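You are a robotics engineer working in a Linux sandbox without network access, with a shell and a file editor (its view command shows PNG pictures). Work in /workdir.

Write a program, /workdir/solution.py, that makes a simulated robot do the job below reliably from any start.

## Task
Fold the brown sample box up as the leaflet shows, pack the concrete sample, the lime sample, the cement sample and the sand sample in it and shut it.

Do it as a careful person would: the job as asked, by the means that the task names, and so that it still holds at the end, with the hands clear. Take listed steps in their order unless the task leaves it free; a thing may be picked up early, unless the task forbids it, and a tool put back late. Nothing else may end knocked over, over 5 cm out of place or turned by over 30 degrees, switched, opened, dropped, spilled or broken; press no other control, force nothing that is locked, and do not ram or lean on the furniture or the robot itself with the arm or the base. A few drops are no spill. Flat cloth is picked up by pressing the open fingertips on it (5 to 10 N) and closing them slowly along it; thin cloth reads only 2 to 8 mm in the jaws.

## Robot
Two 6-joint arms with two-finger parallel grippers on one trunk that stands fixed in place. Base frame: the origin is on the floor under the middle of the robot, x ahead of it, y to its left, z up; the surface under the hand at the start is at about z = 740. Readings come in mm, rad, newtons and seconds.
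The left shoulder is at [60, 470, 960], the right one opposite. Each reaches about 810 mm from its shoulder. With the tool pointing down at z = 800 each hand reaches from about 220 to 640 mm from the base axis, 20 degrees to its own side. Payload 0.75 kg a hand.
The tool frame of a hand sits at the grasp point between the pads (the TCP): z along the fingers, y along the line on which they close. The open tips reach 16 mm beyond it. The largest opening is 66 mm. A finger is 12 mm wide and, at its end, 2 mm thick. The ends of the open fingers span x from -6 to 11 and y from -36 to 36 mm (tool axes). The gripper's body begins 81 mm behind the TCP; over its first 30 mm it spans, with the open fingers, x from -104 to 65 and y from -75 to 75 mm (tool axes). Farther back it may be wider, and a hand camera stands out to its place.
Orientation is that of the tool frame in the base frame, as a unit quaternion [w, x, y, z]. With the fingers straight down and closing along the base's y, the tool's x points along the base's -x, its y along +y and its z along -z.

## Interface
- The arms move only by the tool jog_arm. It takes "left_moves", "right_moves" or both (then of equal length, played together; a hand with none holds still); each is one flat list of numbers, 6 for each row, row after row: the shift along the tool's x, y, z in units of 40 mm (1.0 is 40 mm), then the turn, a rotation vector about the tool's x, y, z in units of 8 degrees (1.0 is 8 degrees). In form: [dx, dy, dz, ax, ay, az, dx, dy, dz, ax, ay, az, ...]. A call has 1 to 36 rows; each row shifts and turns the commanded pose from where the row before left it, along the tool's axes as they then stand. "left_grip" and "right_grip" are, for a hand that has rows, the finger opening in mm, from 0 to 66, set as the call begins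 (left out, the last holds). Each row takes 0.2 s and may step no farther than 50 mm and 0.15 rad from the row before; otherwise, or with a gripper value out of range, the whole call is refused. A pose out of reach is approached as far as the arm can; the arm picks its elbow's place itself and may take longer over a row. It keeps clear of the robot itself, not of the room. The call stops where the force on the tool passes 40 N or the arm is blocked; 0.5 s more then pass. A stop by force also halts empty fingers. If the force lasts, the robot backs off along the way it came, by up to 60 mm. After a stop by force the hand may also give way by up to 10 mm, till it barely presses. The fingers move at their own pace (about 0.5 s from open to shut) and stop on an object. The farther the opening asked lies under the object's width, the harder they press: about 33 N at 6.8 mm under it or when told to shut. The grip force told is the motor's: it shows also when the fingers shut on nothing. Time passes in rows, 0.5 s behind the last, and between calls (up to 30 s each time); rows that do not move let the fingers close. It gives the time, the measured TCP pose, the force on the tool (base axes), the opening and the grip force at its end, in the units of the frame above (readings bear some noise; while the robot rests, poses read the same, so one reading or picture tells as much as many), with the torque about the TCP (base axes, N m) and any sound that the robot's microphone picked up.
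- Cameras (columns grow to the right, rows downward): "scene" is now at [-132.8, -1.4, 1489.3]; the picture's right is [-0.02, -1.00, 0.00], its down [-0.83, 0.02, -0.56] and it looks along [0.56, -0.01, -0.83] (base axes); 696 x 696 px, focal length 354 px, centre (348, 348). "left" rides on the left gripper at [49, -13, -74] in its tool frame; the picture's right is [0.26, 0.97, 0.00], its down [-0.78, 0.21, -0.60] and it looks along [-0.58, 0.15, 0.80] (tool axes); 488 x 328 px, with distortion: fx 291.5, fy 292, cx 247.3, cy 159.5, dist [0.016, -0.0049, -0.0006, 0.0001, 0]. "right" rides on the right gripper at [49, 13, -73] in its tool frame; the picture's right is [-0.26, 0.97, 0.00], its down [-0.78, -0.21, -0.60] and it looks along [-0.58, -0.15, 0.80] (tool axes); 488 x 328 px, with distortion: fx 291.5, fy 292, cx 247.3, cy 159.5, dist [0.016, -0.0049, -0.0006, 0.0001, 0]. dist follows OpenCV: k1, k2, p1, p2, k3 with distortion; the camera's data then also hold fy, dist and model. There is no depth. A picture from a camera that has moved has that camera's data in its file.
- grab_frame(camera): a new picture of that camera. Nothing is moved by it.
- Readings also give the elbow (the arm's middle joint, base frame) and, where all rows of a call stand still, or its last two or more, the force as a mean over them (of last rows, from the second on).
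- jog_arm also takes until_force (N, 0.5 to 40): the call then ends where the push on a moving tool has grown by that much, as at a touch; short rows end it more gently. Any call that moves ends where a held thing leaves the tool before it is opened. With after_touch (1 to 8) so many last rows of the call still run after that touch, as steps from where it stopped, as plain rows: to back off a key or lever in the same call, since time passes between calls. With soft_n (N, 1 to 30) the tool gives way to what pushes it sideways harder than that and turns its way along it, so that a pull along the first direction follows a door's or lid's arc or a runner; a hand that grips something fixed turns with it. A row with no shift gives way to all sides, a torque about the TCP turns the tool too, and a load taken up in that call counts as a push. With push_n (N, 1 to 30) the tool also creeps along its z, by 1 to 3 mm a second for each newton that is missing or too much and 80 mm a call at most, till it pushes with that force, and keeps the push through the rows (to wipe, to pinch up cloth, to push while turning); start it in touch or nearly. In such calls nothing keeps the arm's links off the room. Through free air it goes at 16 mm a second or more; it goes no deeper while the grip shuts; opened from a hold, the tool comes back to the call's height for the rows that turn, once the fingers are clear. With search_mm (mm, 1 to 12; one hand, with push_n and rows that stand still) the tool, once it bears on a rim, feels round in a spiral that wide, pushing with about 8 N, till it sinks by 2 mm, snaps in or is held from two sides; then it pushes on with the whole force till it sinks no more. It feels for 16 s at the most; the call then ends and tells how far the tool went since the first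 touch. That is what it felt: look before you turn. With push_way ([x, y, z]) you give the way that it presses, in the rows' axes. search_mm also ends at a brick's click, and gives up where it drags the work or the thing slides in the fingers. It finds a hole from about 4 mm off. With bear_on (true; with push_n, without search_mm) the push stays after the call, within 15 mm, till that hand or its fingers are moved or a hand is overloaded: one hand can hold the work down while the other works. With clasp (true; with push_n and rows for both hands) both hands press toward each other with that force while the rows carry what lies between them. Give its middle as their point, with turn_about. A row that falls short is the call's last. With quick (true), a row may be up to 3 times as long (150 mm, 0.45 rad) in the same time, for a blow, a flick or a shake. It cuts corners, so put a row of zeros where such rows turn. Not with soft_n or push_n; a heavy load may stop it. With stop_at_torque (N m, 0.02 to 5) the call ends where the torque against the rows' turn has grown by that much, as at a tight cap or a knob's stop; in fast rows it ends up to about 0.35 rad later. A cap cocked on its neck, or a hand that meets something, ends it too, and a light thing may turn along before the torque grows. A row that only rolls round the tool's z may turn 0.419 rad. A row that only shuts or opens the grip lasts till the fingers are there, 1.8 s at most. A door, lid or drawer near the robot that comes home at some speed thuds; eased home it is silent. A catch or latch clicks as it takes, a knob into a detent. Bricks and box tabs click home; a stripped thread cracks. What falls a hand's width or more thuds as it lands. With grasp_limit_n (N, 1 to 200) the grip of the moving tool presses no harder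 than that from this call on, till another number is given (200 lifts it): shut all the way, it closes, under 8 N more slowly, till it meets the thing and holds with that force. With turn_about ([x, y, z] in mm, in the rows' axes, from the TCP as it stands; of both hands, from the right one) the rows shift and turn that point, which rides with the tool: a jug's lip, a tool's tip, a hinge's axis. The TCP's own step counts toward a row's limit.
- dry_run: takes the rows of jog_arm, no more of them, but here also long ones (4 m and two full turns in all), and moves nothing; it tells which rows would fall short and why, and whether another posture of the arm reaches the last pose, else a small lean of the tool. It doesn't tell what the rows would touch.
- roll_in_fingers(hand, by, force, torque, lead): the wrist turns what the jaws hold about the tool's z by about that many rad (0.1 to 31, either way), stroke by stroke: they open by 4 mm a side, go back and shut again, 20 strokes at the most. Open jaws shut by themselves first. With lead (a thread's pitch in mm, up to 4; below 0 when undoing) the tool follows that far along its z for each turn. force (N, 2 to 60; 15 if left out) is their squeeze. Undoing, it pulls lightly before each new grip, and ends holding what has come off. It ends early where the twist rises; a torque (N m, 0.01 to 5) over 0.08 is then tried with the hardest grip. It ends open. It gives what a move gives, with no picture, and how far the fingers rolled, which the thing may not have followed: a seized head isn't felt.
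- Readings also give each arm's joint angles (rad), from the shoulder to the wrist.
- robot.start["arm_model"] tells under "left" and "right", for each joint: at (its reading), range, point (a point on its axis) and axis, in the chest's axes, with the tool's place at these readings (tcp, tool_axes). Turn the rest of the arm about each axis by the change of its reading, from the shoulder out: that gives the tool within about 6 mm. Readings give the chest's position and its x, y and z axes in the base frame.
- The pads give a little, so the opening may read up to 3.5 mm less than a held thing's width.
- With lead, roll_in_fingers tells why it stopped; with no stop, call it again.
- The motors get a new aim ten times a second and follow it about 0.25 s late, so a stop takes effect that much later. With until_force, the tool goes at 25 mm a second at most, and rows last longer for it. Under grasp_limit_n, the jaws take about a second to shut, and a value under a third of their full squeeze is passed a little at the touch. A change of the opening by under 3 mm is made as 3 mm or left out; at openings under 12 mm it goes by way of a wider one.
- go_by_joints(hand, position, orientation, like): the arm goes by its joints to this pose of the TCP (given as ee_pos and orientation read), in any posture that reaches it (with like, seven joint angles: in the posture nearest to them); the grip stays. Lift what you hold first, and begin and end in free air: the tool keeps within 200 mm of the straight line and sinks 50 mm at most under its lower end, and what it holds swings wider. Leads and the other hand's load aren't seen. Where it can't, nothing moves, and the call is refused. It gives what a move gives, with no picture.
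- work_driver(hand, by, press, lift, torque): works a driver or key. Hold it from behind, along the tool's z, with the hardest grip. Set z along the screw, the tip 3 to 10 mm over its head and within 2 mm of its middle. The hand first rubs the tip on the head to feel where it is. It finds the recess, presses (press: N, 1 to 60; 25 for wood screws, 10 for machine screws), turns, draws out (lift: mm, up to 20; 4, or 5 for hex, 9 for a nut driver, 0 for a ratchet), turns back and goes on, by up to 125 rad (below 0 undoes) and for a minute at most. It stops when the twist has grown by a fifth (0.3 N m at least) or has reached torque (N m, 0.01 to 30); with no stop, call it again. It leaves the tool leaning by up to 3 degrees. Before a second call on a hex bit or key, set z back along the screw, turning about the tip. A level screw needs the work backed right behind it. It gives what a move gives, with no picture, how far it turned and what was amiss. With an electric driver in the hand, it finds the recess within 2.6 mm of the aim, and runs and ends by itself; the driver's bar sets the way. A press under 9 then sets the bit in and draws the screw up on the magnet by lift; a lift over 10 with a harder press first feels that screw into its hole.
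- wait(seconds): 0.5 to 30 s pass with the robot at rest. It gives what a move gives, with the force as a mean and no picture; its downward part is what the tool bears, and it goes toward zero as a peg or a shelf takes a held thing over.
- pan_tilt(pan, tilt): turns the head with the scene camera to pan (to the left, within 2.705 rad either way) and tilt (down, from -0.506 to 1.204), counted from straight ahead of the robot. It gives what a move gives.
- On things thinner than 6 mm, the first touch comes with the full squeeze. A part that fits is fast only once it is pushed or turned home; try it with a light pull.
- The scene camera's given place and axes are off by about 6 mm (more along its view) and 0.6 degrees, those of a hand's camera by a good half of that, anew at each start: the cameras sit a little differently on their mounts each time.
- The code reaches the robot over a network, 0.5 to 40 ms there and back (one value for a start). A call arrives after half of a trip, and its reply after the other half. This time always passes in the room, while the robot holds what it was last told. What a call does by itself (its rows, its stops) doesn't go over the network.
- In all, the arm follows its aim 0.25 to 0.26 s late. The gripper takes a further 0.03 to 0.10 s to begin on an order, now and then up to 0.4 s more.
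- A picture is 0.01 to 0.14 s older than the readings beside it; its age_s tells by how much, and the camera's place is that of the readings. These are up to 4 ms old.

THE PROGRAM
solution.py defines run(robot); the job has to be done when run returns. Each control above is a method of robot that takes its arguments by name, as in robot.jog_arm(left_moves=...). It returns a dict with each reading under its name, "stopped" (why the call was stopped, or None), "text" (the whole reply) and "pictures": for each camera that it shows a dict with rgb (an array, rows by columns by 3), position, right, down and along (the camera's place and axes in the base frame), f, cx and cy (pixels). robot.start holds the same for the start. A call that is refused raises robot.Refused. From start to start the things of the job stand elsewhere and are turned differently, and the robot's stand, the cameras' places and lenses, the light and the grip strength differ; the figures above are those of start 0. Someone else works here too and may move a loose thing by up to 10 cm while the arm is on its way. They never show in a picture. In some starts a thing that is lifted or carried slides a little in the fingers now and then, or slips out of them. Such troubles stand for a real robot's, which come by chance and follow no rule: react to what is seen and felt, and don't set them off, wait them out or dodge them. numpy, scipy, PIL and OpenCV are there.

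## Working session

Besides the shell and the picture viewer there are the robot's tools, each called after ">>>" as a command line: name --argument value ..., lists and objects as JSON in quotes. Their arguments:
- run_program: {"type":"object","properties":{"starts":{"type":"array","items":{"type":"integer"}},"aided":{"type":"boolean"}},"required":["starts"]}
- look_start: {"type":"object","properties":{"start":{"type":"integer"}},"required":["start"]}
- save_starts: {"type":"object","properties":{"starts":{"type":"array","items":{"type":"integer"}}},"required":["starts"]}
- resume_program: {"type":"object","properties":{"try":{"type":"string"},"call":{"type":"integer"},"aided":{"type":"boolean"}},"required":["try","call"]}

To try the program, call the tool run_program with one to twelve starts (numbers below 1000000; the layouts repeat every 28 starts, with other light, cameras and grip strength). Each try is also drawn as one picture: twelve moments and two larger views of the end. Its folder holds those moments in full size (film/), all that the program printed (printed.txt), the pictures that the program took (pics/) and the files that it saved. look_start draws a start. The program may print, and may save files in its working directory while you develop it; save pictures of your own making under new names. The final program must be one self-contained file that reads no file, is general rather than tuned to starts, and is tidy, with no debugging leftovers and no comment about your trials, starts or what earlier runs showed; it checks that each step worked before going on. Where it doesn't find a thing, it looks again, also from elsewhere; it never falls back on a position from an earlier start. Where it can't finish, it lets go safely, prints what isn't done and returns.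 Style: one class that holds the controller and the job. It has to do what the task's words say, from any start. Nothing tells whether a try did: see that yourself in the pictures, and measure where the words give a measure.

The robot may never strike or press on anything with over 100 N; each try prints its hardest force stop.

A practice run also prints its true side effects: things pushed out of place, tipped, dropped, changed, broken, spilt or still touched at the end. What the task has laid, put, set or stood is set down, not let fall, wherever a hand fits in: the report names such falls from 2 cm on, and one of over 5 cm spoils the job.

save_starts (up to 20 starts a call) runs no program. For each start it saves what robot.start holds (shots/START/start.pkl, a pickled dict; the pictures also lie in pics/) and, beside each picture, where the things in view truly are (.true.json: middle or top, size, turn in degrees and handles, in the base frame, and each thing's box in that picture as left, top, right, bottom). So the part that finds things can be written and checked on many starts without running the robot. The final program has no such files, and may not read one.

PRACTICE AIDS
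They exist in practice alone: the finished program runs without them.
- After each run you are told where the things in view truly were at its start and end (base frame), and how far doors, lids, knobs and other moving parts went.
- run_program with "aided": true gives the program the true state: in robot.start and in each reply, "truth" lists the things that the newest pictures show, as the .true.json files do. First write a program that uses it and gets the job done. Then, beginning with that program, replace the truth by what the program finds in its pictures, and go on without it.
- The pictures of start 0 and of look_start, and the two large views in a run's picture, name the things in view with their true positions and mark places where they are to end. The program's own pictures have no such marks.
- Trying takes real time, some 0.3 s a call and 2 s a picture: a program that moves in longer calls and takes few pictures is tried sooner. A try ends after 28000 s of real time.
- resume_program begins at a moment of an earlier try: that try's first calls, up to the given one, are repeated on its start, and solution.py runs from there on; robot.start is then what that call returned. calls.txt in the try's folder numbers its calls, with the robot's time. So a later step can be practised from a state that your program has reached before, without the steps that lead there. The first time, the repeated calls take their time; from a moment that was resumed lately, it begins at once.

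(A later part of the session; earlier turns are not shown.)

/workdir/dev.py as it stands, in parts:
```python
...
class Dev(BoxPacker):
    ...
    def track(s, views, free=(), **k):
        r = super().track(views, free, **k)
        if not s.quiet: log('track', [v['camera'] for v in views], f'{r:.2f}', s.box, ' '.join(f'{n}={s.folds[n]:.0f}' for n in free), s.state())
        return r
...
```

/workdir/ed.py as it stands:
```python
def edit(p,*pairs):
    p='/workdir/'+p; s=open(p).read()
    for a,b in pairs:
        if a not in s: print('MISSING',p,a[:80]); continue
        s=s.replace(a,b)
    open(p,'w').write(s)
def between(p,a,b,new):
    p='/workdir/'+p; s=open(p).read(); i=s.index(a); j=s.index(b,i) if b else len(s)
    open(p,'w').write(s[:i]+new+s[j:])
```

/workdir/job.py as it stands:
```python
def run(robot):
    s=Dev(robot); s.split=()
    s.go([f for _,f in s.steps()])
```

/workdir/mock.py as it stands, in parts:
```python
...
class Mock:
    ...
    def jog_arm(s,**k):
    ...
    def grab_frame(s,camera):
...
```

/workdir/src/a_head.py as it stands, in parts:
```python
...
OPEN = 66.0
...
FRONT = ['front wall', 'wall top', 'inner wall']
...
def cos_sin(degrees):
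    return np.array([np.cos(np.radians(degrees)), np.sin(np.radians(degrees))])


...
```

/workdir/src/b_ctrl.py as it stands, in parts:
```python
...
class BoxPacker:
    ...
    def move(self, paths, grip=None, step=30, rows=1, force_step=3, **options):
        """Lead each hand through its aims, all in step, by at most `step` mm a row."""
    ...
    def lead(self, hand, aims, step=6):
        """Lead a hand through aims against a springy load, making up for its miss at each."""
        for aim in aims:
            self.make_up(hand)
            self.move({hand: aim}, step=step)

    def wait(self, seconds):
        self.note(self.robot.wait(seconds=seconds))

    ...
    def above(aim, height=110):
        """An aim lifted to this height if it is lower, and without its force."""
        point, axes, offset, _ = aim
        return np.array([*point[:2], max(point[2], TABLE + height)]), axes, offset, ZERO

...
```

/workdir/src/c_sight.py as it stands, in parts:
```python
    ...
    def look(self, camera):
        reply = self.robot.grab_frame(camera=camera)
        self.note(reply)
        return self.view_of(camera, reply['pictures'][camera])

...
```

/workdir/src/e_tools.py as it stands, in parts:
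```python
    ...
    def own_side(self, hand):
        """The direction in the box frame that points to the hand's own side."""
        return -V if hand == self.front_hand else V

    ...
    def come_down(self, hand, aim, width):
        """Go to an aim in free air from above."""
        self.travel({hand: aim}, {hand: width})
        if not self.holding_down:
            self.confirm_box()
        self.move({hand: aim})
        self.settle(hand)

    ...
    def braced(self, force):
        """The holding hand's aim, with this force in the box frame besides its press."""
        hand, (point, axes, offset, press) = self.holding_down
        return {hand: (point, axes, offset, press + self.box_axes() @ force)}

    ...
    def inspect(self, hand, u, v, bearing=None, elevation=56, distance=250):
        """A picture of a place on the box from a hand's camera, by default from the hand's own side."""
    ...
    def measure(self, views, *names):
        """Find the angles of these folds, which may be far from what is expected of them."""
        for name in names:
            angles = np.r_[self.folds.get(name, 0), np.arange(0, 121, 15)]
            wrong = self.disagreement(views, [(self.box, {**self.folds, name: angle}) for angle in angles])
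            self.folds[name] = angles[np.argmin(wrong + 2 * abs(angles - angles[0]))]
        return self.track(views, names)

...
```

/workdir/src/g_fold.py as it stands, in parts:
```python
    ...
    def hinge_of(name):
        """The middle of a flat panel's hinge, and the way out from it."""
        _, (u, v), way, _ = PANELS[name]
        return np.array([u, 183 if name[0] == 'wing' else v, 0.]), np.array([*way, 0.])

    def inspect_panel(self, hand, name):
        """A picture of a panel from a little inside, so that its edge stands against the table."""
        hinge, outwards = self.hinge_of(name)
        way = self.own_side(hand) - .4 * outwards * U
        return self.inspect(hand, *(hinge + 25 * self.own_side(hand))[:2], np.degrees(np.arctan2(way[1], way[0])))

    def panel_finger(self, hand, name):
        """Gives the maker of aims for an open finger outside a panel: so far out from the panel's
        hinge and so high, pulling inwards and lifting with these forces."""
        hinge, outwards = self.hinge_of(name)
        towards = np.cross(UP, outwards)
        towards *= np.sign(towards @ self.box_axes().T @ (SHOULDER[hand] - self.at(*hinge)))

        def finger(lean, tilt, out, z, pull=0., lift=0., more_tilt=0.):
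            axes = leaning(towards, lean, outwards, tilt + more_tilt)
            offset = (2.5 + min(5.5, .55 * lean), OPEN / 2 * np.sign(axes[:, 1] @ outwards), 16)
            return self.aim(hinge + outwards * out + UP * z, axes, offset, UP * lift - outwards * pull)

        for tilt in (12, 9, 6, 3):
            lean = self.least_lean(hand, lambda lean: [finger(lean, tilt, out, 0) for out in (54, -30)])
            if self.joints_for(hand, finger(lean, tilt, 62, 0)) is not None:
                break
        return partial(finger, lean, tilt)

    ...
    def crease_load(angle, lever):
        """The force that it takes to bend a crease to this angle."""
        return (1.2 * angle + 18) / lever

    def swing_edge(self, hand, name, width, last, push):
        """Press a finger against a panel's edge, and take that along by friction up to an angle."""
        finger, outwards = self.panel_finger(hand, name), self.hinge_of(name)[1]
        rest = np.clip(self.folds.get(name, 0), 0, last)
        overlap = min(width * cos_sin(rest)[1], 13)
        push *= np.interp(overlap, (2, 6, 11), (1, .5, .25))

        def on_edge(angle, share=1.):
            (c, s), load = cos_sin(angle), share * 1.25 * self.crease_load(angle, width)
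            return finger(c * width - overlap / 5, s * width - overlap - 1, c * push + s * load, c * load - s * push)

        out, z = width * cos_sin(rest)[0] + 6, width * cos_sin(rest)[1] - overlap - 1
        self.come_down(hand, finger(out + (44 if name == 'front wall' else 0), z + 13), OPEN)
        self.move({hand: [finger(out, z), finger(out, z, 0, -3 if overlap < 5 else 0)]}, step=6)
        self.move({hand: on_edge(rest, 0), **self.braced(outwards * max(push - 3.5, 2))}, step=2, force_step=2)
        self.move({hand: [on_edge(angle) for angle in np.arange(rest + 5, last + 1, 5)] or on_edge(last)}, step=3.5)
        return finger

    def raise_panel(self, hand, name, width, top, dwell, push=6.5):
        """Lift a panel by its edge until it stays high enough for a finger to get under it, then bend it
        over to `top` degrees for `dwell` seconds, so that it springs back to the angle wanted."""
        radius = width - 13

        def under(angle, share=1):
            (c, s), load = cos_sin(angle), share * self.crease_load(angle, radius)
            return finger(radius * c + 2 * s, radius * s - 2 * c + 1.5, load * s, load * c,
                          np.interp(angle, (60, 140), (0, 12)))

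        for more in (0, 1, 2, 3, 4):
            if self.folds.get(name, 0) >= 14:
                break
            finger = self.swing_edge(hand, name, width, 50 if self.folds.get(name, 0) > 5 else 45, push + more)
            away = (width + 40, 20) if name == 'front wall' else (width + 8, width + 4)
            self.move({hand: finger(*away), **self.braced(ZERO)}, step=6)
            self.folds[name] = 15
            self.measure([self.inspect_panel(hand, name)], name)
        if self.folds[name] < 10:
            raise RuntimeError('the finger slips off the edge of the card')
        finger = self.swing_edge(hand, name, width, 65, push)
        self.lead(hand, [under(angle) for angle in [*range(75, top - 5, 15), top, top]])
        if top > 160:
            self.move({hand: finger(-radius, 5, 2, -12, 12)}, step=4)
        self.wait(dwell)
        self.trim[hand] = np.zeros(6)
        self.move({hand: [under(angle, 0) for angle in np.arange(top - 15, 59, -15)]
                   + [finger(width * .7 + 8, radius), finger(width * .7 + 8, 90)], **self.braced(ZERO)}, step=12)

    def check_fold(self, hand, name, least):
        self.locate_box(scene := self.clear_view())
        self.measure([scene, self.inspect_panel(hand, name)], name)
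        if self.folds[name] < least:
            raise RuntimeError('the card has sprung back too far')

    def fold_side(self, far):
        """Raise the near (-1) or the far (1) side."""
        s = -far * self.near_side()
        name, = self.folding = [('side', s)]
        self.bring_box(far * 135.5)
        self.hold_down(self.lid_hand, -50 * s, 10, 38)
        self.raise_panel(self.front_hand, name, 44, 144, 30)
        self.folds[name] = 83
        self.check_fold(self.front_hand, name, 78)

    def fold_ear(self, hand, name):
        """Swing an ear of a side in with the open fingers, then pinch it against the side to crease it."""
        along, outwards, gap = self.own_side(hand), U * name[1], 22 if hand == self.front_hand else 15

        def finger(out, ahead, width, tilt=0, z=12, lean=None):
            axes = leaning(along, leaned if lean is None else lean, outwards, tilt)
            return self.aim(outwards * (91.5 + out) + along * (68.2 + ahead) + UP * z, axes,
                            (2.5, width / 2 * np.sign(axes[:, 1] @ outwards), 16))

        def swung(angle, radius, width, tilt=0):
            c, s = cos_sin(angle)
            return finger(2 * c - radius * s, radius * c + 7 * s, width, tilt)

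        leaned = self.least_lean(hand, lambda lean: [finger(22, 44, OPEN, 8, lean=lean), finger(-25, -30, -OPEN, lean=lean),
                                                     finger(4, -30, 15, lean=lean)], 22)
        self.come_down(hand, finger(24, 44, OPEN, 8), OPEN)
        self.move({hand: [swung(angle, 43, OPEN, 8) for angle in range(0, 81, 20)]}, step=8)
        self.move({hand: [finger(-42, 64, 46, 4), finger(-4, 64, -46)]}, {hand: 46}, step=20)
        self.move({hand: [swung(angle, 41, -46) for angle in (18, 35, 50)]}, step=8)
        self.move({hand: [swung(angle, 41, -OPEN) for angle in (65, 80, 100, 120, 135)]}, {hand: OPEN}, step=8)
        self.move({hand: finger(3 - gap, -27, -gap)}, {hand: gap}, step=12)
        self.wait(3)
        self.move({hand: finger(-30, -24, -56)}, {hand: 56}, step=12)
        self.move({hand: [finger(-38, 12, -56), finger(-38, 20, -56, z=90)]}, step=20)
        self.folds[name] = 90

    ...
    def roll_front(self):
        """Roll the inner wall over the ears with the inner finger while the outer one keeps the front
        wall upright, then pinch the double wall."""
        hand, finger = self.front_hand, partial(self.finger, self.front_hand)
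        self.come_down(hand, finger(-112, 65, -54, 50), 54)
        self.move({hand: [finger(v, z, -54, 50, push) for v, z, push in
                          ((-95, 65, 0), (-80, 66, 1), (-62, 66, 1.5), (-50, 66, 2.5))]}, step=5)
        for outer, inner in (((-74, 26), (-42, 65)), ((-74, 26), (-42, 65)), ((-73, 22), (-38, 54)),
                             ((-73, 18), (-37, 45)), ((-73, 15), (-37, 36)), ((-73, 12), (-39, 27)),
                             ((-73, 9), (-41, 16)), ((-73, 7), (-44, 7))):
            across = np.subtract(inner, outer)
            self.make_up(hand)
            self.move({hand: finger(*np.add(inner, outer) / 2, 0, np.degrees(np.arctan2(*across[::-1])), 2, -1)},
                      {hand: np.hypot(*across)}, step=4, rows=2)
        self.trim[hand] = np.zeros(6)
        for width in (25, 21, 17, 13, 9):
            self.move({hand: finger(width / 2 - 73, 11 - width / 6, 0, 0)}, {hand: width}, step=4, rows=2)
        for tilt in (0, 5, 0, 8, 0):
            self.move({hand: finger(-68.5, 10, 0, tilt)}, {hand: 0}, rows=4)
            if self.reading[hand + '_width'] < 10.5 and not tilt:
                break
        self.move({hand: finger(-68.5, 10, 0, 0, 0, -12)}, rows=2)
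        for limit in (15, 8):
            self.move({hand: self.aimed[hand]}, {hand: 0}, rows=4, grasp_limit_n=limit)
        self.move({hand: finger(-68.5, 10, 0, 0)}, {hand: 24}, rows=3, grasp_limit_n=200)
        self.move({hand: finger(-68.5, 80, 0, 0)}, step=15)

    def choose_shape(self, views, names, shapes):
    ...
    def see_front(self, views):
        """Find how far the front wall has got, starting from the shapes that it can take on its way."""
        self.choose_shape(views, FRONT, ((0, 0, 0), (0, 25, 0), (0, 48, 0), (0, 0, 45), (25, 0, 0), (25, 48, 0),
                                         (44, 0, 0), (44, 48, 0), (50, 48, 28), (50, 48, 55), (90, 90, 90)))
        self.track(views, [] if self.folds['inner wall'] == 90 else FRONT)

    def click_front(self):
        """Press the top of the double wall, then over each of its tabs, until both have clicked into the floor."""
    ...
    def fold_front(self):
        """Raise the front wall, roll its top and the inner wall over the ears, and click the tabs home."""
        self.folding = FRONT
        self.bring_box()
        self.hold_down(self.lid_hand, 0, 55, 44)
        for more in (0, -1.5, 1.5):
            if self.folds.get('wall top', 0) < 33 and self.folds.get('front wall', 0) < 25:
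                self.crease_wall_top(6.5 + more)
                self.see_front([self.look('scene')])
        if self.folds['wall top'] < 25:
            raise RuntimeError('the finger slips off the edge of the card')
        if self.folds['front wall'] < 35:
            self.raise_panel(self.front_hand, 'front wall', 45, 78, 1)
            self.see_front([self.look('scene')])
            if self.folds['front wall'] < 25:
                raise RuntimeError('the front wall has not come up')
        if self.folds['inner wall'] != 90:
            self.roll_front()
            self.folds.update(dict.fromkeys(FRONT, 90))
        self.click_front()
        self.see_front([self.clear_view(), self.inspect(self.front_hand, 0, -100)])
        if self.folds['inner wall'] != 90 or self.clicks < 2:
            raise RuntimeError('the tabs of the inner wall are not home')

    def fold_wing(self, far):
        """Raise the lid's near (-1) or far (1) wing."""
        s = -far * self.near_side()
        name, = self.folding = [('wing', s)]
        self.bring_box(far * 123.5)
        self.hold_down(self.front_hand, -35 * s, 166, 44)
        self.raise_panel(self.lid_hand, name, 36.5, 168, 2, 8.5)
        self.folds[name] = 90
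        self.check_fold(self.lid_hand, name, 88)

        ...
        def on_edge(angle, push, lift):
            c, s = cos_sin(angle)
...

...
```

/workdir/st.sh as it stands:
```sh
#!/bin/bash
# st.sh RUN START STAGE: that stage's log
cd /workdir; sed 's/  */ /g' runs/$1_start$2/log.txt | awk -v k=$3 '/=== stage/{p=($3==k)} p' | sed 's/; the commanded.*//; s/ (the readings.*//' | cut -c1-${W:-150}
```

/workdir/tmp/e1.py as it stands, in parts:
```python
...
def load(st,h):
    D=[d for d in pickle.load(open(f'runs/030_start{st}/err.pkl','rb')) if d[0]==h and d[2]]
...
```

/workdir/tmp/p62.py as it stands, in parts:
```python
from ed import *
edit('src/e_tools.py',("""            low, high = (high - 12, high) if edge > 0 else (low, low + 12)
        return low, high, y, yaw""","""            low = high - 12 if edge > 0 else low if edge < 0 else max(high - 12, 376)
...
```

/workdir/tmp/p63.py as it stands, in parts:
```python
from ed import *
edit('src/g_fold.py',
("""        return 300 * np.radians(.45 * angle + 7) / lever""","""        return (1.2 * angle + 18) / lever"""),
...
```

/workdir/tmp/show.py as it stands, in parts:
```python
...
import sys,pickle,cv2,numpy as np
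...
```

```bash
cd /workdir && ./st.sh 058 7 11 | sed 's/^\[[0-9]*\] //' | cut -c1-150; echo; ./st.sh 057 1 11 | sed 's/^\[[0-9]*\] //' | cut -c1-150
```

```text
=== stage 11 after call 822
track ['scene'] 0.98 [398.4 62.6 181.6] 
track ['scene'] 0.99 [398.7 62.6 181.5] 
bear_down l(10,-77,28)e(10,-9,-18)w36F(1,1,4) 
track ['scene'] 0.99 [398.5 62.7 181.6] 
lay_lid_over r(10,24,84)e(10,-5,0)F(5,6,6) box(399,65,-180.0,t0) lid=46 bw=91 
lead r(6,72,35)e(6,0,-3)F(6,6,5) box(403,65,-179.0,t0) lid=51 
lead r(-2,73,38)e(-2,1,0)F(5,7,3) box(408,66,-177.0,t0) lid=57 
lead r(-2,73,38)e(-2,1,0)F(6,8,3) lid=64 
lead r(-2,73,38)e(-2,1,0)F(7,8,3) lid=68 
lead r(-1,73,38)e(-1,1,0)F(4,7,2) 
track ['scene'] 1.03 [409. 69.6 183. ] lid=70 
tuck_flap l(1,-76,73)e(1,-2,-1)w36 box(408,66,-178.0,t0) 
tuck_flap l(-2,-62,67)e(-2,-4,1)w37F(4,-16,4) r(6,64,38)e(6,-8,0)F(7,18,4) box(411,76,-178.0,t0) fl=114 lid=69 
tuck_flap l(2,-62,46)e(2,-4,-6)w36F(3,-14,2) r(7,62,40)e(7,-10,2)F(9,22,4) box(411,77,-178.0,t1) fl=122 lid=78 BE+=98 
tuck_flap l(0,-69,49)e(0,-3,-3)w36 r(3,66,41)e(3,-6,3)F(3,4,5) box(411,77,-178.0,t0) fl=92 lid=83 bw=87 BE+=92 
tuck_flap l(0,-89,85)e(0,1,0)w36 
lead l(0,-50,58)e(0,-2,0)w0F(4,-3,13) fl=90 lid=86 bw=86 BE+=89 
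lead l(-5,-44,58)e(-5,4,8)w0F(6,-4,16) 
lead l(-5,-44,57)e(-5,4,9)w0F(-5,4,19) 
lead l(-5,-44,57)e(-5,4,9)w0F(-7,6,24) 
wait20 box(410,79,-177.0,t0) fl=89 wt=82 lid=88 
press_lid r(-3,103,96)e(-3,3,-4) 
lift_off l(0,-51,59)e(3,-5,-13)w0 box(406,84,-178.0,t0) fl=91 iw=97 lid=86 
wait10 box(405,85,-178.0,t0) 
travel box(305,505,177.0,t41) fl=69 lid=34 bw=43 
track ['scene', 'right'] 0.00 [409. 69.6 183. ] back wall=88 lid=92 

=== stage 11 after call 702
track ['scene'] 0.88 [ 384.1 71.6 -180.5] 
track ['scene'] 0.89 [ 384.3 71.6 -180.5] 
bear_down l(3,-69,44)e(3,-1,-2)w39F(2,1,18) 
track ['scene'] 0.91 [ 384.2 71.6 -180.5] 
lay_lid_over r(7,27,80)e(7,-1,-5)F(6,7,4) box(381,71,180.0,t0) bw=91 lid=51 
lead r(2,74,35)e(2,2,-3)F(6,8,3) lid=54 
lead r(-1,74,36)e(-1,2,-2)F(7,10,3) lid=62 
lead r(-2,73,38)e(-2,1,0)F(6,10,2) lid=67 
lead r(-3,74,40)e(-3,2,2)F(8,15,6) lid=68 
lead r(-3,74,40)e(-3,2,2)F(8,18,7) 
track ['scene'] 1.01 [ 384.8 71.6 -180.3] lid=69 
tuck_flap l(-2,-76,74)e(-2,-2,0)w36 box(377,78,178.0,t0) fl=74 
settle fl=75 
tuck_flap l(-4,-63,65)e(-4,-5,-1)w37F(4,-16,4) r(3,65,40)e(3,-7,2)F(4,19,6) box(376,79,178.0,t0) fl=114 
tuck_flap l(2,-64,45)e(2,-6,-7)w37F(3,-15,3) r(2,63,40)e(2,-9,2)F(8,24,6) box(377,81,179.0,t0) fl=121 lid=78 
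tuck_flap l(5,-67,45)e(5,-1,-7)w36 r(2,66,40)e(2,-6,2)F(6,9,4) box(376,80,179.0,t0) fl=107 lid=83 
tuck_flap l(3,-88,85)e(3,2,0)w36 lid=84 fl=92 
travel box(376,81,179.0,t0) 
lead l(-1,-51,55)e(-1,-3,-3)w0F(0,-1,3) fl=90 lid=89 
lead l(0,-49,49)e(0,-1,-1)w0F(2,-2,2) fl=88 lid=91 
lead l(1,-49,46)e(1,-1,-1)w0F(4,-3,3) fl=87 lid=93 
lead l(-2,-47,48)e(-2,1,0)w0F(0,-1,1) 
wait20 
press_lid r(-1,97,97)e(-1,-3,-3) box(375,80,180.0,t0) fl=86 lid=94 
lift_off l(-3,-44,77)e(-1,3,4)w0 
wait10 
track ['scene', 'right'] 1.00 [ 377.3 80.4 -180.1] back wall=86 lid=92 bw=87 
```

```bash
cd /workdir && cat > tmp/q.py <<'E'
import pickle,numpy as np,sys
P=pickle.load(open(f'runs/{sys.argv[1]}/pics.pkl','rb'))
for c,p,r,n,box,folds,T in P:
    if int(sys.argv[2])<=n<=int(sys.argv[3]):
        b=T['']; y=np.radians(b['yaw']); R=np.array([[np.cos(y),np.sin(y)],[-np.sin(y),np.cos(y)]])
        print(n,c,b['centre'],b['yaw'],{k[:4]:(np.round(R@(np.array(t['centre'][:2])-b['centre'][:2])).tolist(),round(t['centre'][2]-740),t['yaw']) for k,t in T.items() if 'sample' in k}, {k:t['now'] for k,t in T.items() if 'wing' in k or 'flap' in k or 'side' in k})
E
python3 tmp/q.py 058_start7 822 866; python3 tmp/q.py 057_start1 702 760 | head -2; cat runs/058_start7/calls.txt | sed -n 850,866p | cut -c1-120; ls runs/058_start7 runs/058_start7/pics | head -30
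```

```text
850 1509.0 s jog_arm
851 1509.7 s jog_arm
852 1510.7 s jog_arm
853 1512.2 s jog_arm
854 1513.1 s jog_arm
855 1514.0 s jog_arm
856 1514.7 s jog_arm
857 1535.2 s wait
858 1537.6 s jog_arm
859 1538.9 s jog_arm
860 1549.4 s wait
861 1553.8 s jog_arm
862 1553.8 s grab_frame
863 1558.0 s jog_arm
864 1559.1 s wait
865 1559.1 s grab_frame
866 1563.5 s jog_arm
runs/058_start7:
calls.txt
film
film.png
log.txt
pics
pics.pkl
printed.txt
solution.py
states.pkl

runs/058_start7/pics:
000_left.json
000_left.png
000_right.json
000_right.png
000_scene.json
000_scene.png
003_scene.json
003_scene.png
006_left.json
006_left.png
010_left.json
010_left.png
014_left.json
014_left.png
017_left.json
017_left.png
022_left.json
022_left.pngTraceback (most recent call last):
  File "/workdir/tmp/q.py", line 6, in <module>
    print(n,c,b['centre'],b['yaw'],{k[:4]:(np.round(R@(np.array(t['centre'][:2])-b['centre'][:2])).tolist(),round(t['centre'][2]-740),t['yaw']) for k,t in T.items() if 'sample' in k}, {k:t['now'] for k,t in T.items() if 'wing' in k or 'flap' in k or 'side' in k})
                                                                                                                                                                                           ~^^^^^^^
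KeyError: 'now'
Traceback (most recent call last):
  File "/workdir/tmp/q.py", line 6, in <module>
    print(n,c,b['centre'],b['yaw'],{k[:4]:(np.round(R@(np.array(t['centre'][:2])-b['centre'][:2])).tolist(),round(t['centre'][2]-740),t['yaw']) for k,t in T.items() if 'sample' in k}, {k:t['now'] for k,t in T.items() if 'wing' in k or 'flap' in k or 'side' in k})
                                                                                                                                                                                           ~^^^^^^^
KeyError: 'now'
```

```bash
cd /workdir && sed -i "s/ or 'side' in k})/ or ' side' in k and 'now' in t})/; s/if 'wing' in k or 'flap' in k or/if 'now' in t and ('wing' in k or 'flap' in k) or/" tmp/q.py && python3 tmp/q.py 058_start7 822 866; python3 tmp/q.py 057_start1 702 760 | head -2; python3 tmp/show.py 058_start7 822 850; ls runs/058_start7/film
```

```text
822 scene [397.0, 59.0, 741.0] -179.0 {'conc': ([36.0, 23.0], 17, 2.0), 'lime': ([38.0, -23.0], 19, 19.0), 'ceme': ([-41.0, 35.0], 19, 65.0), 'sand': ([-41.0, -24.0], 19, -168.0)} {'left lid wing': 98.3, 'lid flap': 59.1, 'right lid wing': 99.0, 'left side': 88.6, 'right side': 90.0}
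823 scene [397.0, 59.0, 741.0] -179.0 {'conc': ([36.0, 23.0], 17, 2.0), 'lime': ([38.0, -23.0], 19, 19.0), 'ceme': ([-41.0, 35.0], 19, 65.0), 'sand': ([-41.0, -24.0], 19, -168.0)} {'left lid wing': 98.3, 'lid flap': 59.1, 'right lid wing': 99.0, 'left side': 88.6, 'right side': 90.0}
825 scene [397.0, 59.0, 741.0] -179.0 {'conc': ([36.0, 23.0], 17, 2.0), 'lime': ([38.0, -23.0], 19, 19.0), 'ceme': ([-41.0, 35.0], 19, 65.0), 'sand': ([-41.0, -24.0], 19, -168.0)} {'left lid wing': 98.3, 'lid flap': 59.1, 'right lid wing': 99.0, 'left side': 88.6, 'right side': 90.0}
830 scene [397.0, 59.0, 741.0] -179.0 {'conc': ([36.0, 23.0], 17, 2.0), 'lime': ([38.0, -23.0], 19, 19.0), 'ceme': ([-41.0, 35.0], 19, 65.0), 'sand': ([-41.0, -24.0], 19, -168.0)} {'left lid wing': 98.3, 'lid flap': 59.1, 'right lid wing': 99.0, 'left side': 88.6, 'right side': 90.0}
841 scene [408.0, 66.0, 741.0] -177.0 {'conc': ([36.0, 22.0], 17, 3.0), 'lime': ([38.0, -24.0], 19, 21.0), 'ceme': ([-41.0, 35.0], 19, 66.0), 'sand': ([-40.0, -25.0], 19, -166.0)} {'left lid wing': 98.2, 'lid flap': 59.0, 'right lid wing': 98.9, 'left side': 88.6, 'right side': 90.0}
862 scene [305.0, 505.0, 788.0] 177.0 {'conc': ([-92.0, 459.0], 17, 3.0), 'lime': ([38.0, -41.0], 35, 11.0), 'ceme': ([-40.0, -7.0], 65, 47.0), 'sand': ([-40.0, -42.0], 35, -174.0)} {'left lid wing': 98.2, 'lid flap': 68.9, 'right lid wing': 98.6, 'left side': 88.6, 'right side': 89.9}
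865 right [305.0, 505.0, 788.0] 177.0 {'conc': ([-92.0, 459.0], 17, 3.0), 'lime': ([38.0, -41.0], 35, 11.0), 'ceme': ([-39.0, -7.0], 65, 47.0), 'sand': ([-40.0, -42.0], 35, -174.0)} {'left lid wing': 98.2, 'lid flap': 68.8, 'right lid wing': 98.6, 'left side': 88.6, 'right side': 89.9}
702 scene [380.0, 71.0, 741.0] 180.0 {'conc': ([35.0, 25.0], 17, -2.0), 'lime': ([39.0, -24.0], 19, 58.0), 'ceme': ([-39.0, 28.0], 19, -149.0), 'sand': ([-39.0, -23.0], 19, 165.0)} {'left side': 89.3, 'right side': 91.1, 'right lid wing': 99.1, 'lid flap': 60.7, 'left lid wing': 98.5}
703 scene [380.0, 71.0, 741.0] 180.0 {'conc': ([35.0, 25.0], 17, -2.0), 'lime': ([39.0, -24.0], 19, 58.0), 'ceme': ([-39.0, 28.0], 19, -149.0), 'sand': ([-39.0, -23.0], 19, 165.0)} {'left side': 89.3, 'right side': 91.1, 'right lid wing': 99.1, 'lid flap': 60.7, 'left lid wing': 98.5}
[822, 823, 825, 830, 841]
00_0s.png
01_589s.png
02_805s.png
03_962s.png
04_1056s.png
05_1199s.png
06_1218s.png
07_1290s.png
08_1305s.png
09_1469s.png
10_1478s.png
11_1564s.png
```

```bash
cd /workdir && cat > tmp/p64.py <<'E'
from ed import *
between('src/g_fold.py','    def inspect_panel(','    def panel_finger(','''    def inspect_panel(self, hand, name, upright=False):
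        """A picture along a panel's hinge: a flat one to show how far it has risen, or, of an upright
        panel, one from a little inside, so that its edge stands against the table."""
        hinge, outwards = self.hinge_of(name)
        way = self.own_side(hand) - .4 * outwards * U * upright
        u, v, _ = hinge + self.own_side(hand) * (25 if upright else 55)
        return self.inspect(hand, u, v, np.degrees(np.arctan2(way[1], way[0])), 56 if upright else 40)

''')
edit('src/g_fold.py',
('''        def on_edge(angle, share=1.):
            (c, s), load = cos_sin(angle), share * 1.25 * self.crease_load(angle, width)
''','''        def on_edge(angle, load):
            c, s = cos_sin(angle)
'''),
('''        self.move({hand: [finger(out, z), finger(out, z, 0, -3 if overlap < 5 else 0)]}, step=6)
        self.move({hand: on_edge(rest, 0), **self.braced(outwards * max(push - 3.5, 2))}, step=2, force_step=2)
        self.move({hand: [on_edge(angle) for angle in np.arange(rest + 5, last + 1, 5)] or on_edge(last)}, step=3.5)
''','''        down = -2 if overlap < 5 else 0
        self.move({hand: [finger(out, z), finger(out, z, 0, 2 * down)]}, step=6)
        self.move({hand: on_edge(rest, down), **self.braced(outwards * max(push - 3.5, 2))}, step=2, force_step=2)
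        self.move({hand: [on_edge(angle, 1.25 * self.crease_load(angle, width))
                          for angle in [*np.arange(rest + 5, last - 2, 5), last]]}, step=3.5)
'''),
('''    def raise_panel(self, hand, name, width, top, dwell, push=6.5):
        """Lift a panel by its edge until it stays high enough for a finger to get under it, then bend it
        over to `top` degrees for `dwell` seconds, so that it springs back to the angle wanted."""
''','''    def raise_panel(self, hand, name, width, angles, dwell, push=6.5, most=np.inf):
        """Lift a panel by its edge until it stays high enough for a finger to get under it. Then bend it
        over through these angles, but no farther once it pushes back with `most`, and keep it there for
        `dwell` seconds, so that it springs back to the angle wanted."""
'''),
('''            self.measure([self.inspect_panel(hand, name)], name)
''','''            self.measure([self.inspect_panel(hand, name), self.look('scene')], name)
'''),
('''        self.lead(hand, [under(angle) for angle in [*range(75, top - 5, 15), top, top]])
''','''        for top in angles:
            self.lead(hand, [under(top)])
            if top > 130 and self.reading[hand + '_contact_force'][2] > most:
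                break
'''),
('''        self.wait(dwell)
''','''        for part in range(0, dwell, 30):
            self.wait(min(dwell - part, 30))
'''),
("self.measure([scene, self.inspect_panel(hand, name)], name)","self.measure([scene, self.inspect_panel(hand, name, True)], name)"),
("self.raise_panel(self.front_hand, name, 44, 144, 30)","self.raise_panel(self.front_hand, name, 44, (75, 90, 105, 118, 128, 134, 138, 141, 144, 147), 60, most=11)"),
("self.raise_panel(self.front_hand, 'front wall', 45, 78, 1)","self.raise_panel(self.front_hand, 'front wall', 45, (78, 78), 1)"),
("self.raise_panel(self.lid_hand, name, 36.5, 168, 2, 8.5)","self.raise_panel(self.lid_hand, name, 36.5, (*range(75, 151, 15), 168, 168), 2, 8.5)"),
('''finger(-4, 64, -46)]}, {hand: 46}, step=20)
        self.move({hand: [swung(angle, 41, -46) for angle in (18, 35, 50)]}, step=8)
        self.move({hand: [swung(angle, 41, -OPEN) for angle in (65, 80, 100, 120, 135)]}, {hand: OPEN}, step=8)
''','''finger(-2, 64, -46), finger(-2, 36, -46)]}, {hand: 46}, step=20)
        self.move({hand: [swung(angle, 38, -OPEN) for angle in (25, 45, 65, 80, 100, 120, 135)]}, {hand: OPEN}, step=8)
'''),
('''        for tilt in (0, 5, 0, 8, 0):
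            self.move({hand: finger(-68.5, 10, 0, tilt)}, {hand: 0}, rows=4)
            if self.reading[hand + '_width'] < 10.5 and not tilt:
                break
        self.move({hand: finger(-68.5, 10, 0, 0, 0, -12)}, rows=2)
        for limit in (15, 8):
            self.move({hand: self.aimed[hand]}, {hand: 0}, rows=4, grasp_limit_n=limit)
        self.move({hand: finger(-68.5, 10, 0, 0)}, {hand: 24}, rows=3, grasp_limit_n=200)
        self.move({hand: finger(-68.5, 80, 0, 0)}, step=15)
''','''        self.pinch_front()

    def pinch_front(self):
        """Pinch the double wall and rock the hand, which draws the inner wall's tabs down into their slots."""
        hand, pinch = self.front_hand, partial(self.finger, self.front_hand, -68.5, 11, 0)
        for _ in range(5):
            self.move({hand: pinch(8)}, {hand: 15 if self.reading[hand + '_width'] < 11 else 0}, rows=3)
            self.move({hand: [pinch(8), pinch(-2)]}, {hand: 0}, rows=4)
            if self.clicks >= 2:
                break
        for limit in (15, 8, 4):
            self.move({hand: pinch(0)}, {hand: 0}, rows=4, grasp_limit_n=limit)
        self.move({hand: pinch(0)}, {hand: 24}, rows=3, grasp_limit_n=200)
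        self.move({hand: self.above(pinch(0), 80)}, step=15)
'''),
('''((0, 0, 0), (0, 25, 0), (0, 48, 0), (0, 0, 45), (25, 0, 0), (25, 48, 0),
                                         (44, 0, 0), (44, 48, 0), (50, 48, 28), (50, 48, 55), (90, 90, 90)))
        self.track(views, [] if self.folds['inner wall'] == 90 else FRONT)
''','''((0, 0, 0), (0, 25, 0), (0, 48, 0), (25, 0, 0), (25, 48, 0),
                                         (44, 0, 0), (44, 48, 0), (50, 48, 28), (50, 52, 60), (90, 90, 90)))
        self.track(views, {0: FRONT[:2], 90: []}.get(self.folds['inner wall'], FRONT))
'''),
('''            self.folds.update(dict.fromkeys(FRONT, 90))
        self.click_front()
''','''            self.folds.update(dict.fromkeys(FRONT, 90))
        elif self.clicks < 2:
            self.come_down(self.front_hand, self.finger(self.front_hand, -66, 11, 0, 0), 34)
            self.pinch_front()
        self.click_front()
'''),
)
edit('src/e_tools.py',
('''        for name in names:
            angles = np.r_[self.folds.get(name, 0), np.arange(0, 121, 15)]
''','''        self.track(views)
        for name in names:
            angles = np.r_[self.folds.get(name, 0), np.arange(0, 121, 12)]
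'''))
E
PYTHONPATH=. python3 tmp/p64.py; cp job.py job_std.py
cat > solution.py <<'E'
def run(robot):
    for c in ('scene','left','right'): robot.grab_frame(camera=c)
E
```

```text
(no output)
```

>>> resume_program --try "058_start7" --call 856 --aided true

```text
start 7: the program ran to its end; ended at 1515 s after 3 calls; force stops 1, the hardest at 41 N; side effects: parcel lid is still touched; picture: runs/059_start7/film.png
truly, at the start (base frame, mm): brown sample box middle [355.0, 76.0, 741.0], turned 167.0 degrees; concrete sample middle [539.0, -294.0, 754.0], turned -37.0 degrees; brown sample box inside top [354.0, 74.0, 743.0], turned 167.0 degrees; lime sample middle [311.0, 394.0, 756.0], turned 93.0 degrees; cement sample middle [340.0, -278.0, 756.0], turned 48.0 degrees; sand sample middle [409.0, 290.0, 756.0], turned -110.0 degrees; brown sample box lid middle [314.0, -100.0, 741.0], turned to 0.0 degrees (shut 90.0, open 0.0); brown sample box inner wall middle [387.0, 215.0, 741.0], turned to 0.0 degrees (shut 90.0, open 0.0); brown sample box wall top middle [382.0, 191.0, 741.0], turned to -0.0 degrees (shut 90.0, open 0.0); brown sample box left lid wing middle [413.0, -127.0, 741.0], turned to 0.0 degrees (shut 90.0, open 0.0); brown sample box lid flap middle [295.0, -182.0, 741.0], turned to 0.0 degrees (shut 90.0, open 0.0); brown sample box back wall middle [334.0, -15.0, 741.0], turned to -0.0 degrees (shut 90.0, open 0.0); brown sample box front wall middle [376.0, 167.0, 741.0], turned to -0.0 degrees (shut 90.0, open 0.0); brown sample box left front ear middle [486.0, 143.0, 741.0], turned to -0.0 degrees (shut 90.0, open 0.0); brown sample box left back ear middle [444.0, -40.0, 741.0], turned to 0.0 degrees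 (shut 90.0, open 0.0); brown sample box right lid wing middle [212.0, -80.0, 741.0], turned to 0.0 degrees (shut 90.0, open 0.0)
truly, at the end (base frame, mm): brown sample box lid flap middle [408.0, 137.0, 783.0], turned to 90.2 degrees (shut 90.0, open 0.0); brown sample box wall top middle [408.0, 146.0, 785.0], turned to 81.0 degrees (shut 90.0, open 0.0); brown sample box lid middle [411.0, 69.0, 793.0], turned to 86.6 degrees (shut 90.0, open 0.0); brown sample box back wall middle [414.0, 4.0, 763.0], turned to 86.4 degrees (shut 90.0, open 0.0); brown sample box inner wall middle [408.0, 142.0, 764.0], turned to 97.9 degrees (shut 90.0, open 0.0); brown sample box front wall middle [408.0, 149.0, 763.0], turned to 89.3 degrees (shut 90.0, open 0.0); brown sample box right lid wing middle [327.0, 70.0, 777.0], turned to 98.7 degrees (shut 90.0, open 0.0); brown sample box left lid wing middle [496.0, 77.0, 777.0], turned to 98.0 degrees (shut 90.0, open 0.0); brown sample box right side middle [320.0, 73.0, 763.0], turned to 89.9 degrees (shut 90.0, open 0.0); brown sample box left side middle [503.0, 81.0, 763.0], turned to 88.6 degrees (shut 90.0, open 0.0); leaflet middle [747.0, -21.0, 873.0], turned -86.0 degrees
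truly, parts that move: brown sample box lid turns from 90 (shut) to 0 (open) degrees: 0 at the start, -0.4 to 86.6 on the way, 86.6 at the end; brown sample box inner wall turns from 90 (shut) to 0 (open) degrees: 0 at the start, 0 to 110 on the way, 97.9 at the end; brown sample box wall top turns from 90 (shut) to 0 (open) degrees: -0 at the start, -0.1 to 98.1 on the way, 81 at the end; brown sample box left lid wing turns from 90 (shut) to 0 (open) degrees: 0 at the start, 0 to 172 on the way, 98 at the end; brown sample box lid flap turns from 90 (shut) to 0 (open) degrees: 0 at the start, 0 to 122.2 on the way, 90.2 at the end; brown sample box back wall turns from 90 (shut) to 0 (open) degrees: -0 at the start, -0.4 to 90.9 on the way, 86.4 at the end; brown sample box front wall turns from 90 (shut) to 0 (open) degrees: -0 at the start, -0.2 to 91.2 on the way, 89.3 at the end; brown sample box left front ear turns from 90 (shut) to 0 (open) degrees: -0 at the start, -12.7 to 149.5 on the way, 89.5 at the end
```

```bash
cd /workdir && ls runs/059_start7/pics | tail; python3 - <<'E'
import cv2,glob,numpy as np
f=sorted(glob.glob('runs/059_start7/pics/*.png'))
g=lambda c:[x for x in f if c in x][-1]
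s=cv2.imread(g('scene')); s=cv2.resize(s[250:359,240:403],(488,328),interpolation=cv2.INTER_CUBIC)
cv2.imwrite('tmp/m.png',np.hstack([s,cv2.imread(g('left')),cv2.imread(g('right'))]))
E
```

```text
913_scene.json
913_scene.png
914_left.json
914_left.png
915_right.json
915_right.png
```

View /workdir/tmp/m.png

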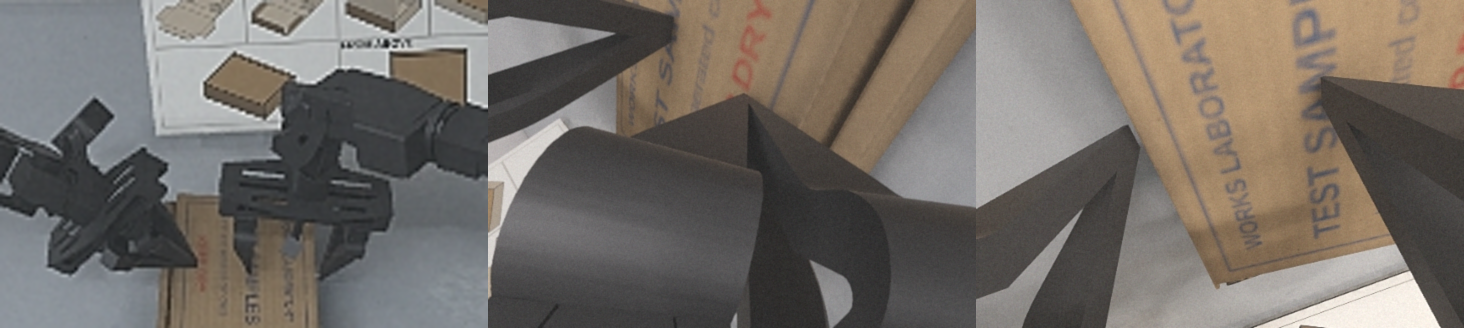

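```bash
cd /workdir && cat > solution.py <<'E'
import numpy as np
from scipy.spatial.transform import Rotation as R
def run(robot):
    st={'r':robot.start}
    def mv(h,d,n=3,**k):
        w,x,y,z=st['r'][h+'_orientation']; A=R.from_quat([x,y,z,w]).as_matrix()
        st['r']=r=robot.jog_arm(**{h+'_moves':(list(A.T@np.array(d)/40/n)+[0,0,0])*n},**k)
        T={t['name'].replace('brown sample box','').strip():t for t in r['truth']}
        print(h,d,np.round(r[h+'_ee_pos']),np.round(r[h+'_contact_force']),round(r[h+'_width']),r[h+'_grip_force'],{k:T[k]['now'] for k in ('lid','back wall','lid flap','wall top') if k in T},T.get('',{}).get('centre'),r['stopped'])
    mv('right',[0,0,0]); mv('left',[0,0,0])
    mv('right',[0,-12,5]); mv('right',[0,-10,25]); mv('left',[0,0,0])
    for i in range(4): mv('left',[0,0,8])
    mv('left',[0,0,0],left_grip=10)
    mv('left',[0,0,10])
E
```

```text
(no output)
```

>>> resume_program --try "058_start7" --call 856 --aided true

```text
start 7: the program ran to its end; ended at 1527 s after 11 calls; force stops 0; side effects: parcel lid is still touched; picture: runs/060_start7/film.png
truly, at the start (base frame, mm): brown sample box middle [355.0, 76.0, 741.0], turned 167.0 degrees; concrete sample middle [539.0, -294.0, 754.0], turned -37.0 degrees; brown sample box inside top [354.0, 74.0, 743.0], turned 167.0 degrees; lime sample middle [311.0, 394.0, 756.0], turned 93.0 degrees; cement sample middle [340.0, -278.0, 756.0], turned 48.0 degrees; sand sample middle [409.0, 290.0, 756.0], turned -110.0 degrees; brown sample box lid middle [314.0, -100.0, 741.0], turned to 0.0 degrees (shut 90.0, open 0.0); brown sample box inner wall middle [387.0, 215.0, 741.0], turned to 0.0 degrees (shut 90.0, open 0.0); brown sample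 box wall top middle [382.0, 191.0, 741.0], turned to -0.0 degrees (shut 90.0, open 0.0); brown sample box left lid wing middle [413.0, -127.0, 741.0], turned to 0.0 degrees (shut 90.0, open 0.0); brown sample box lid flap middle [295.0, -182.0, 741.0], turned to 0.0 degrees (shut 90.0, open 0.0); brown sample box back wall middle [334.0, -15.0, 741.0], turned to -0.0 degrees (shut 90.0, open 0.0); brown sample box front wall middle [376.0, 167.0, 741.0], turned to -0.0 degrees (shut 90.0, open 0.0); brown sample box left front ear middle [486.0, 143.0, 741.0], turned to -0.0 degrees (shut 90.0, open 0.0); brown sample box left back ear middle [444.0, -40.0, 741.0], turned to 0.0 degrees (shut 90.0, open 0.0); brown sample box right lid wing middle [212.0, -80.0, 741.0], turned to 0.0 degrees (shut 90.0, open 0.0)
truly, at the end (base frame, mm): brown sample box inside top [398.0, 94.0, 743.0], turned -179.0 degrees; brown sample box lid flap middle [397.0, 155.0, 783.0], turned to 90.3 degrees (shut 90.0, open 0.0); brown sample box wall top middle [396.0, 164.0, 785.0], turned to 81.0 degrees (shut 90.0, open 0.0); brown sample box inner wall middle [396.0, 160.0, 764.0], turned to 97.9 degrees (shut 90.0, open 0.0); brown sample box lid middle [398.0, 88.0, 792.0], turned to 86.6 degrees (shut 90.0, open 0.0); brown sample box back wall middle [400.0, 23.0, 763.0], turned to 86.5 degrees (shut 90.0, open 0.0); brown sample box front wall middle [396.0, 168.0, 763.0], turned to 89.4 degrees (shut 90.0, open 0.0); brown sample box right lid wing middle [313.0, 90.0, 777.0], turned to 98.7 degrees (shut 90.0, open 0.0); brown sample box left side middle [490.0, 98.0, 763.0], turned to 88.6 degrees (shut 90.0, open 0.0); brown sample box right side middle [306.0, 94.0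, 763.0], turned to 89.9 degrees (shut 90.0, open 0.0); leaflet middle [747.0, -21.0, 873.0], turned -86.0 degrees
truly, parts that move: brown sample box lid turns from 90 (shut) to 0 (open) degrees: 0 at the start, 0 to 86.6 on the way, 86.6 at the end; brown sample box inner wall turns from 90 (shut) to 0 (open) degrees: 0 at the start, 0 to 97.9 on the way, 97.9 at the end; brown sample box wall top turns from 90 (shut) to 0 (open) degrees: -0 at the start, -0 to 81 on the way, 81 at the end; brown sample box left lid wing turns from 90 (shut) to 0 (open) degrees: 0 at the start, 0 to 98 on the way, 97.9 at the end; brown sample box lid flap turns from 90 (shut) to 0 (open) degrees: 0 at the start, 0 to 90.3 on the way, 90.3 at the end; brown sample box back wall turns from 90 (shut) to 0 (open) degrees: -0 at the start, -0 to 86.5 on the way, 86.5 at the end; brown sample box front wall turns from 90 (shut) to 0 (open) degrees: -0 at the start, -0 to 89.4 on the way, 89.4 at the end; brown sample box left front ear turns from 90 (shut) to 0 (open) degrees: -0 at the start, -0 to -0 on the way, -0 at the end
right [0, 0, 0] [410.  27. 803.] [-1. -1.  2.] 66 0.0 {'lid': 86.6, 'back wall': 86.4, 'lid flap': 90.2, 'wall top': 81.0} None None
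left [0, 0, 0] [424. 130. 820.] [ 8. -6. 24.] 0 18.6 {'lid': 86.6, 'back wall': 86.5, 'lid flap': 90.2, 'wall top': 81.0} None None
right [0, -12, 5] [408.  18. 802.] [ 9. 12.  2.] 66 1.1 {'lid': 86.6, 'back wall': 86.4, 'lid flap': 90.1, 'wall top': 81.0} None None
right [0, -10, 25] [408.   2. 815.] [ 7. 11. -4.] 66 0.0 {'lid': 86.6, 'back wall': 86.4, 'lid flap': 90.1, 'wall top': 81.0} None None
left [0, 0, 0] [424. 130. 820.] [ 6. -7. 25.] 0 19.4 {'lid': 86.6, 'back wall': 86.4, 'lid flap': 90.1, 'wall top': 81.0} None None
left [0, 0, 8] [423. 131. 820.] [ 6. -7. 16.] 0 18.4 {'lid': 86.6, 'back wall': 86.5, 'lid flap': 90.2, 'wall top': 81.0} None None
left [0, 0, 8] [421. 134. 820.] [ 8. -6. 11.] 0 19.1 {'lid': 86.6, 'back wall': 86.5, 'lid flap': 90.2, 'wall top': 81.0} None None
left [0, 0, 8] [418. 137. 820.] [ 7. -6.  6.] 0 18.9 {'lid': 86.6, 'back wall': 86.5, 'lid flap': 90.3, 'wall top': 81.0} None None
left [0, 0, 8] [414. 140. 820.] [ 6. -5.  0.] 0 18.7 {'lid': 86.5, 'back wall': 86.5, 'lid flap': 90.3, 'wall top': 81.0} None None
left [0, 0, 0] [414. 139. 823.] [ 6. -5.  3.] 9 0.0 {'lid': 86.6, 'back wall': 86.5, 'lid flap': 90.3, 'wall top': 81.0} None None
left [0, 0, 10] [411. 142. 824.] [ 6. -4. -3.] 10 0.1 {'lid': 86.6, 'back wall': 86.5, 'lid flap': 90.3, 'wall top': 81.0} None None
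```

```bash
cd /workdir && python3 - <<'E'
s=open('solution.py').read()
i=s.index("    mv('right',[0,0,0])")
open('solution.py','w').write(s[:i]+'''    for i in range(4): mv('right',[0,8,0])
    mv('left',[0,0,10]); mv('left',[0,0,10]); mv('right',[0,-25,0]); mv('left',[0,0,10]);mv('right',[0,-25,25])
    for i in range(4): mv('left',[0,0,15])
''')
E
```

```text
(no output)
```

>>> resume_program --try "058_start7" --call 856 --aided true

```text
start 7: the program ran to its end; ended at 1530 s after 13 calls; force stops 0; side effects: parcel lid is still touched; picture: runs/061_start7/film.png
truly, at the start (base frame, mm): brown sample box middle [355.0, 76.0, 741.0], turned 167.0 degrees; concrete sample middle [539.0, -294.0, 754.0], turned -37.0 degrees; brown sample box inside top [354.0, 74.0, 743.0], turned 167.0 degrees; lime sample middle [311.0, 394.0, 756.0], turned 93.0 degrees; cement sample middle [340.0, -278.0, 756.0], turned 48.0 degrees; sand sample middle [409.0, 290.0, 756.0], turned -110.0 degrees; brown sample box lid middle [314.0, -100.0, 741.0], turned to 0.0 degrees (shut 90.0, open 0.0); brown sample box inner wall middle [387.0, 215.0, 741.0], turned to 0.0 degrees (shut 90.0, open 0.0); brown sample box wall top middle [382.0, 191.0, 741.0], turned to -0.0 degrees (shut 90.0, open 0.0); brown sample box left lid wing middle [413.0, -127.0, 741.0], turned to 0.0 degrees (shut 90.0, open 0.0); brown sample box lid flap middle [295.0, -182.0, 741.0], turned to 0.0 degrees (shut 90.0, open 0.0); brown sample box back wall middle [334.0, -15.0, 741.0], turned to -0.0 degrees (shut 90.0, open 0.0); brown sample box front wall middle [376.0, 167.0, 741.0], turned to -0.0 degrees (shut 90.0, open 0.0); brown sample box left front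 ear middle [486.0, 143.0, 741.0], turned to -0.0 degrees (shut 90.0, open 0.0); brown sample box left back ear middle [444.0, -40.0, 741.0], turned to 0.0 degrees (shut 90.0, open 0.0); brown sample box right lid wing middle [212.0, -80.0, 741.0], turned to 0.0 degrees (shut 90.0, open 0.0)
truly, at the end (base frame, mm): brown sample box middle [393.0, 106.0, 747.0], turned -178.0 degrees; brown sample box lid flap middle [392.0, 165.0, 837.0], turned to 68.8 degrees (shut 90.0, open 0.0); brown sample box back wall middle [395.0, 33.0, 772.0], turned to 83.2 degrees (shut 90.0, open 0.0); brown sample box lid middle [394.0, 92.0, 822.0], turned to 68.6 degrees (shut 90.0, open 0.0); brown sample box wall top middle [392.0, 177.0, 786.0], turned to 81.4 degrees (shut 90.0, open 0.0); brown sample box inner wall middle [391.0, 172.0, 766.0], turned to 97.5 degrees (shut 90.0, open 0.0); brown sample box front wall middle [391.0, 179.0, 764.0], turned to 89.4 degrees (shut 90.0, open 0.0); brown sample box right lid wing middle [309.0, 99.0, 809.0], turned to 98.7 degrees (shut 90.0, open 0.0); brown sample box right side middle [302.0, 104.0, 769.0], turned to 89.9 degrees (shut 90.0, open 0.0); leaflet middle [747.0, -21.0, 873.0], turned -86.0 degrees
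truly, parts that move: brown sample box lid turns from 90 (shut) to 0 (open) degrees: 0 at the start, 0 to 86.6 on the way, 68.6 at the end; brown sample box inner wall turns from 90 (shut) to 0 (open) degrees: 0 at the start, 0 to 97.9 on the way, 97.5 at the end; brown sample box wall top turns from 90 (shut) to 0 (open) degrees: -0 at the start, -0 to 81.4 on the way, 81.4 at the end; brown sample box left lid wing turns from 90 (shut) to 0 (open) degrees: 0 at the start, 0 to 98 on the way, 97.9 at the end; brown sample box lid flap turns from 90 (shut) to 0 (open) degrees: 0 at the start, 0 to 95.2 on the way, 68.8 at the end; brown sample box back wall turns from 90 (shut) to 0 (open) degrees: -0 at the start, -0 to 90.6 on the way, 83.2 at the end; brown sample box front wall turns from 90 (shut) to 0 (open) degrees: -0 at the start, -0 to 89.4 on the way, 89.4 at the end; brown sample box left front ear turns from 90 (shut) to 0 (open) degrees: -0 at the start, -0 to -0 on the way, -0 at the end
right [0, 8, 0] [413.  30. 803.] [-11. -15.   6.] 65 0.0 {'lid': 86.4, 'back wall': 86.7, 'lid flap': 90.4, 'wall top': 81.0} None None
right [0, 8, 0] [414.  33. 804.] [-14. -22.   9.] 65 0.2 {'lid': 84.4, 'back wall': 88.6, 'lid flap': 92.8, 'wall top': 81.2} None None
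right [0, 8, 0] [418.  37. 804.] [-16. -27.  12.] 66 0.5 {'lid': 82.8, 'back wall': 90.1, 'lid flap': 94.7, 'wall top': 81.2} None None
right [0, 8, 0] [423.  42. 804.] [-16. -26.  11.] 66 0.9 {'lid': 82.3, 'back wall': 90.6, 'lid flap': 95.1, 'wall top': 81.4} None None
left [0, 0, 10] [431. 143. 820.] [ 6.  0. 18.] 0 18.6 {'lid': 82.2, 'back wall': 90.6, 'lid flap': 95.2, 'wall top': 81.4} None None
left [0, 0, 10] [429. 145. 820.] [ 9. -3.  8.] 0 19.1 {'lid': 82.1, 'back wall': 90.6, 'lid flap': 95.2, 'wall top': 81.4} None None
right [0, -25, 0] [415.  36. 802.] [10. 12.  4.] 66 0.7 {'lid': 86.6, 'back wall': 86.4, 'lid flap': 89.9, 'wall top': 81.4} None None
left [0, 0, 10] [421. 142. 820.] [10. -6.  0.] 0 19.0 {'lid': 86.4, 'back wall': 86.5, 'lid flap': 90.2, 'wall top': 81.4} None None
right [0, -25, 25] [408.   6. 811.] [ 9. 12. -3.] 66 0.1 {'lid': 86.4, 'back wall': 86.4, 'lid flap': 90.3, 'wall top': 81.4} None None
left [0, 0, 15] [413. 145. 824.] [ 6. -5. -4.] 0 19.4 {'lid': 84.8, 'back wall': 86.2, 'lid flap': 90.7, 'wall top': 81.4} None None
left [0, 0, 15] [410. 144. 838.] [ 4. -3. -3.] 0 18.9 {'lid': 77.3, 'back wall': 86.1, 'lid flap': 69.4, 'wall top': 81.4} None None
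left [0, 0, 15] [408. 144. 852.] [ 2. -2. -5.] 0 19.0 {'lid': 70.6, 'back wall': 85.7, 'lid flap': 68.8, 'wall top': 81.4} None None
left [0, 0, 15] [406. 146. 863.] [ 0. -1. -6.] 0 19.0 {'lid': 68.6, 'back wall': 83.2, 'lid flap': 68.8, 'wall top': 81.4} None None
```

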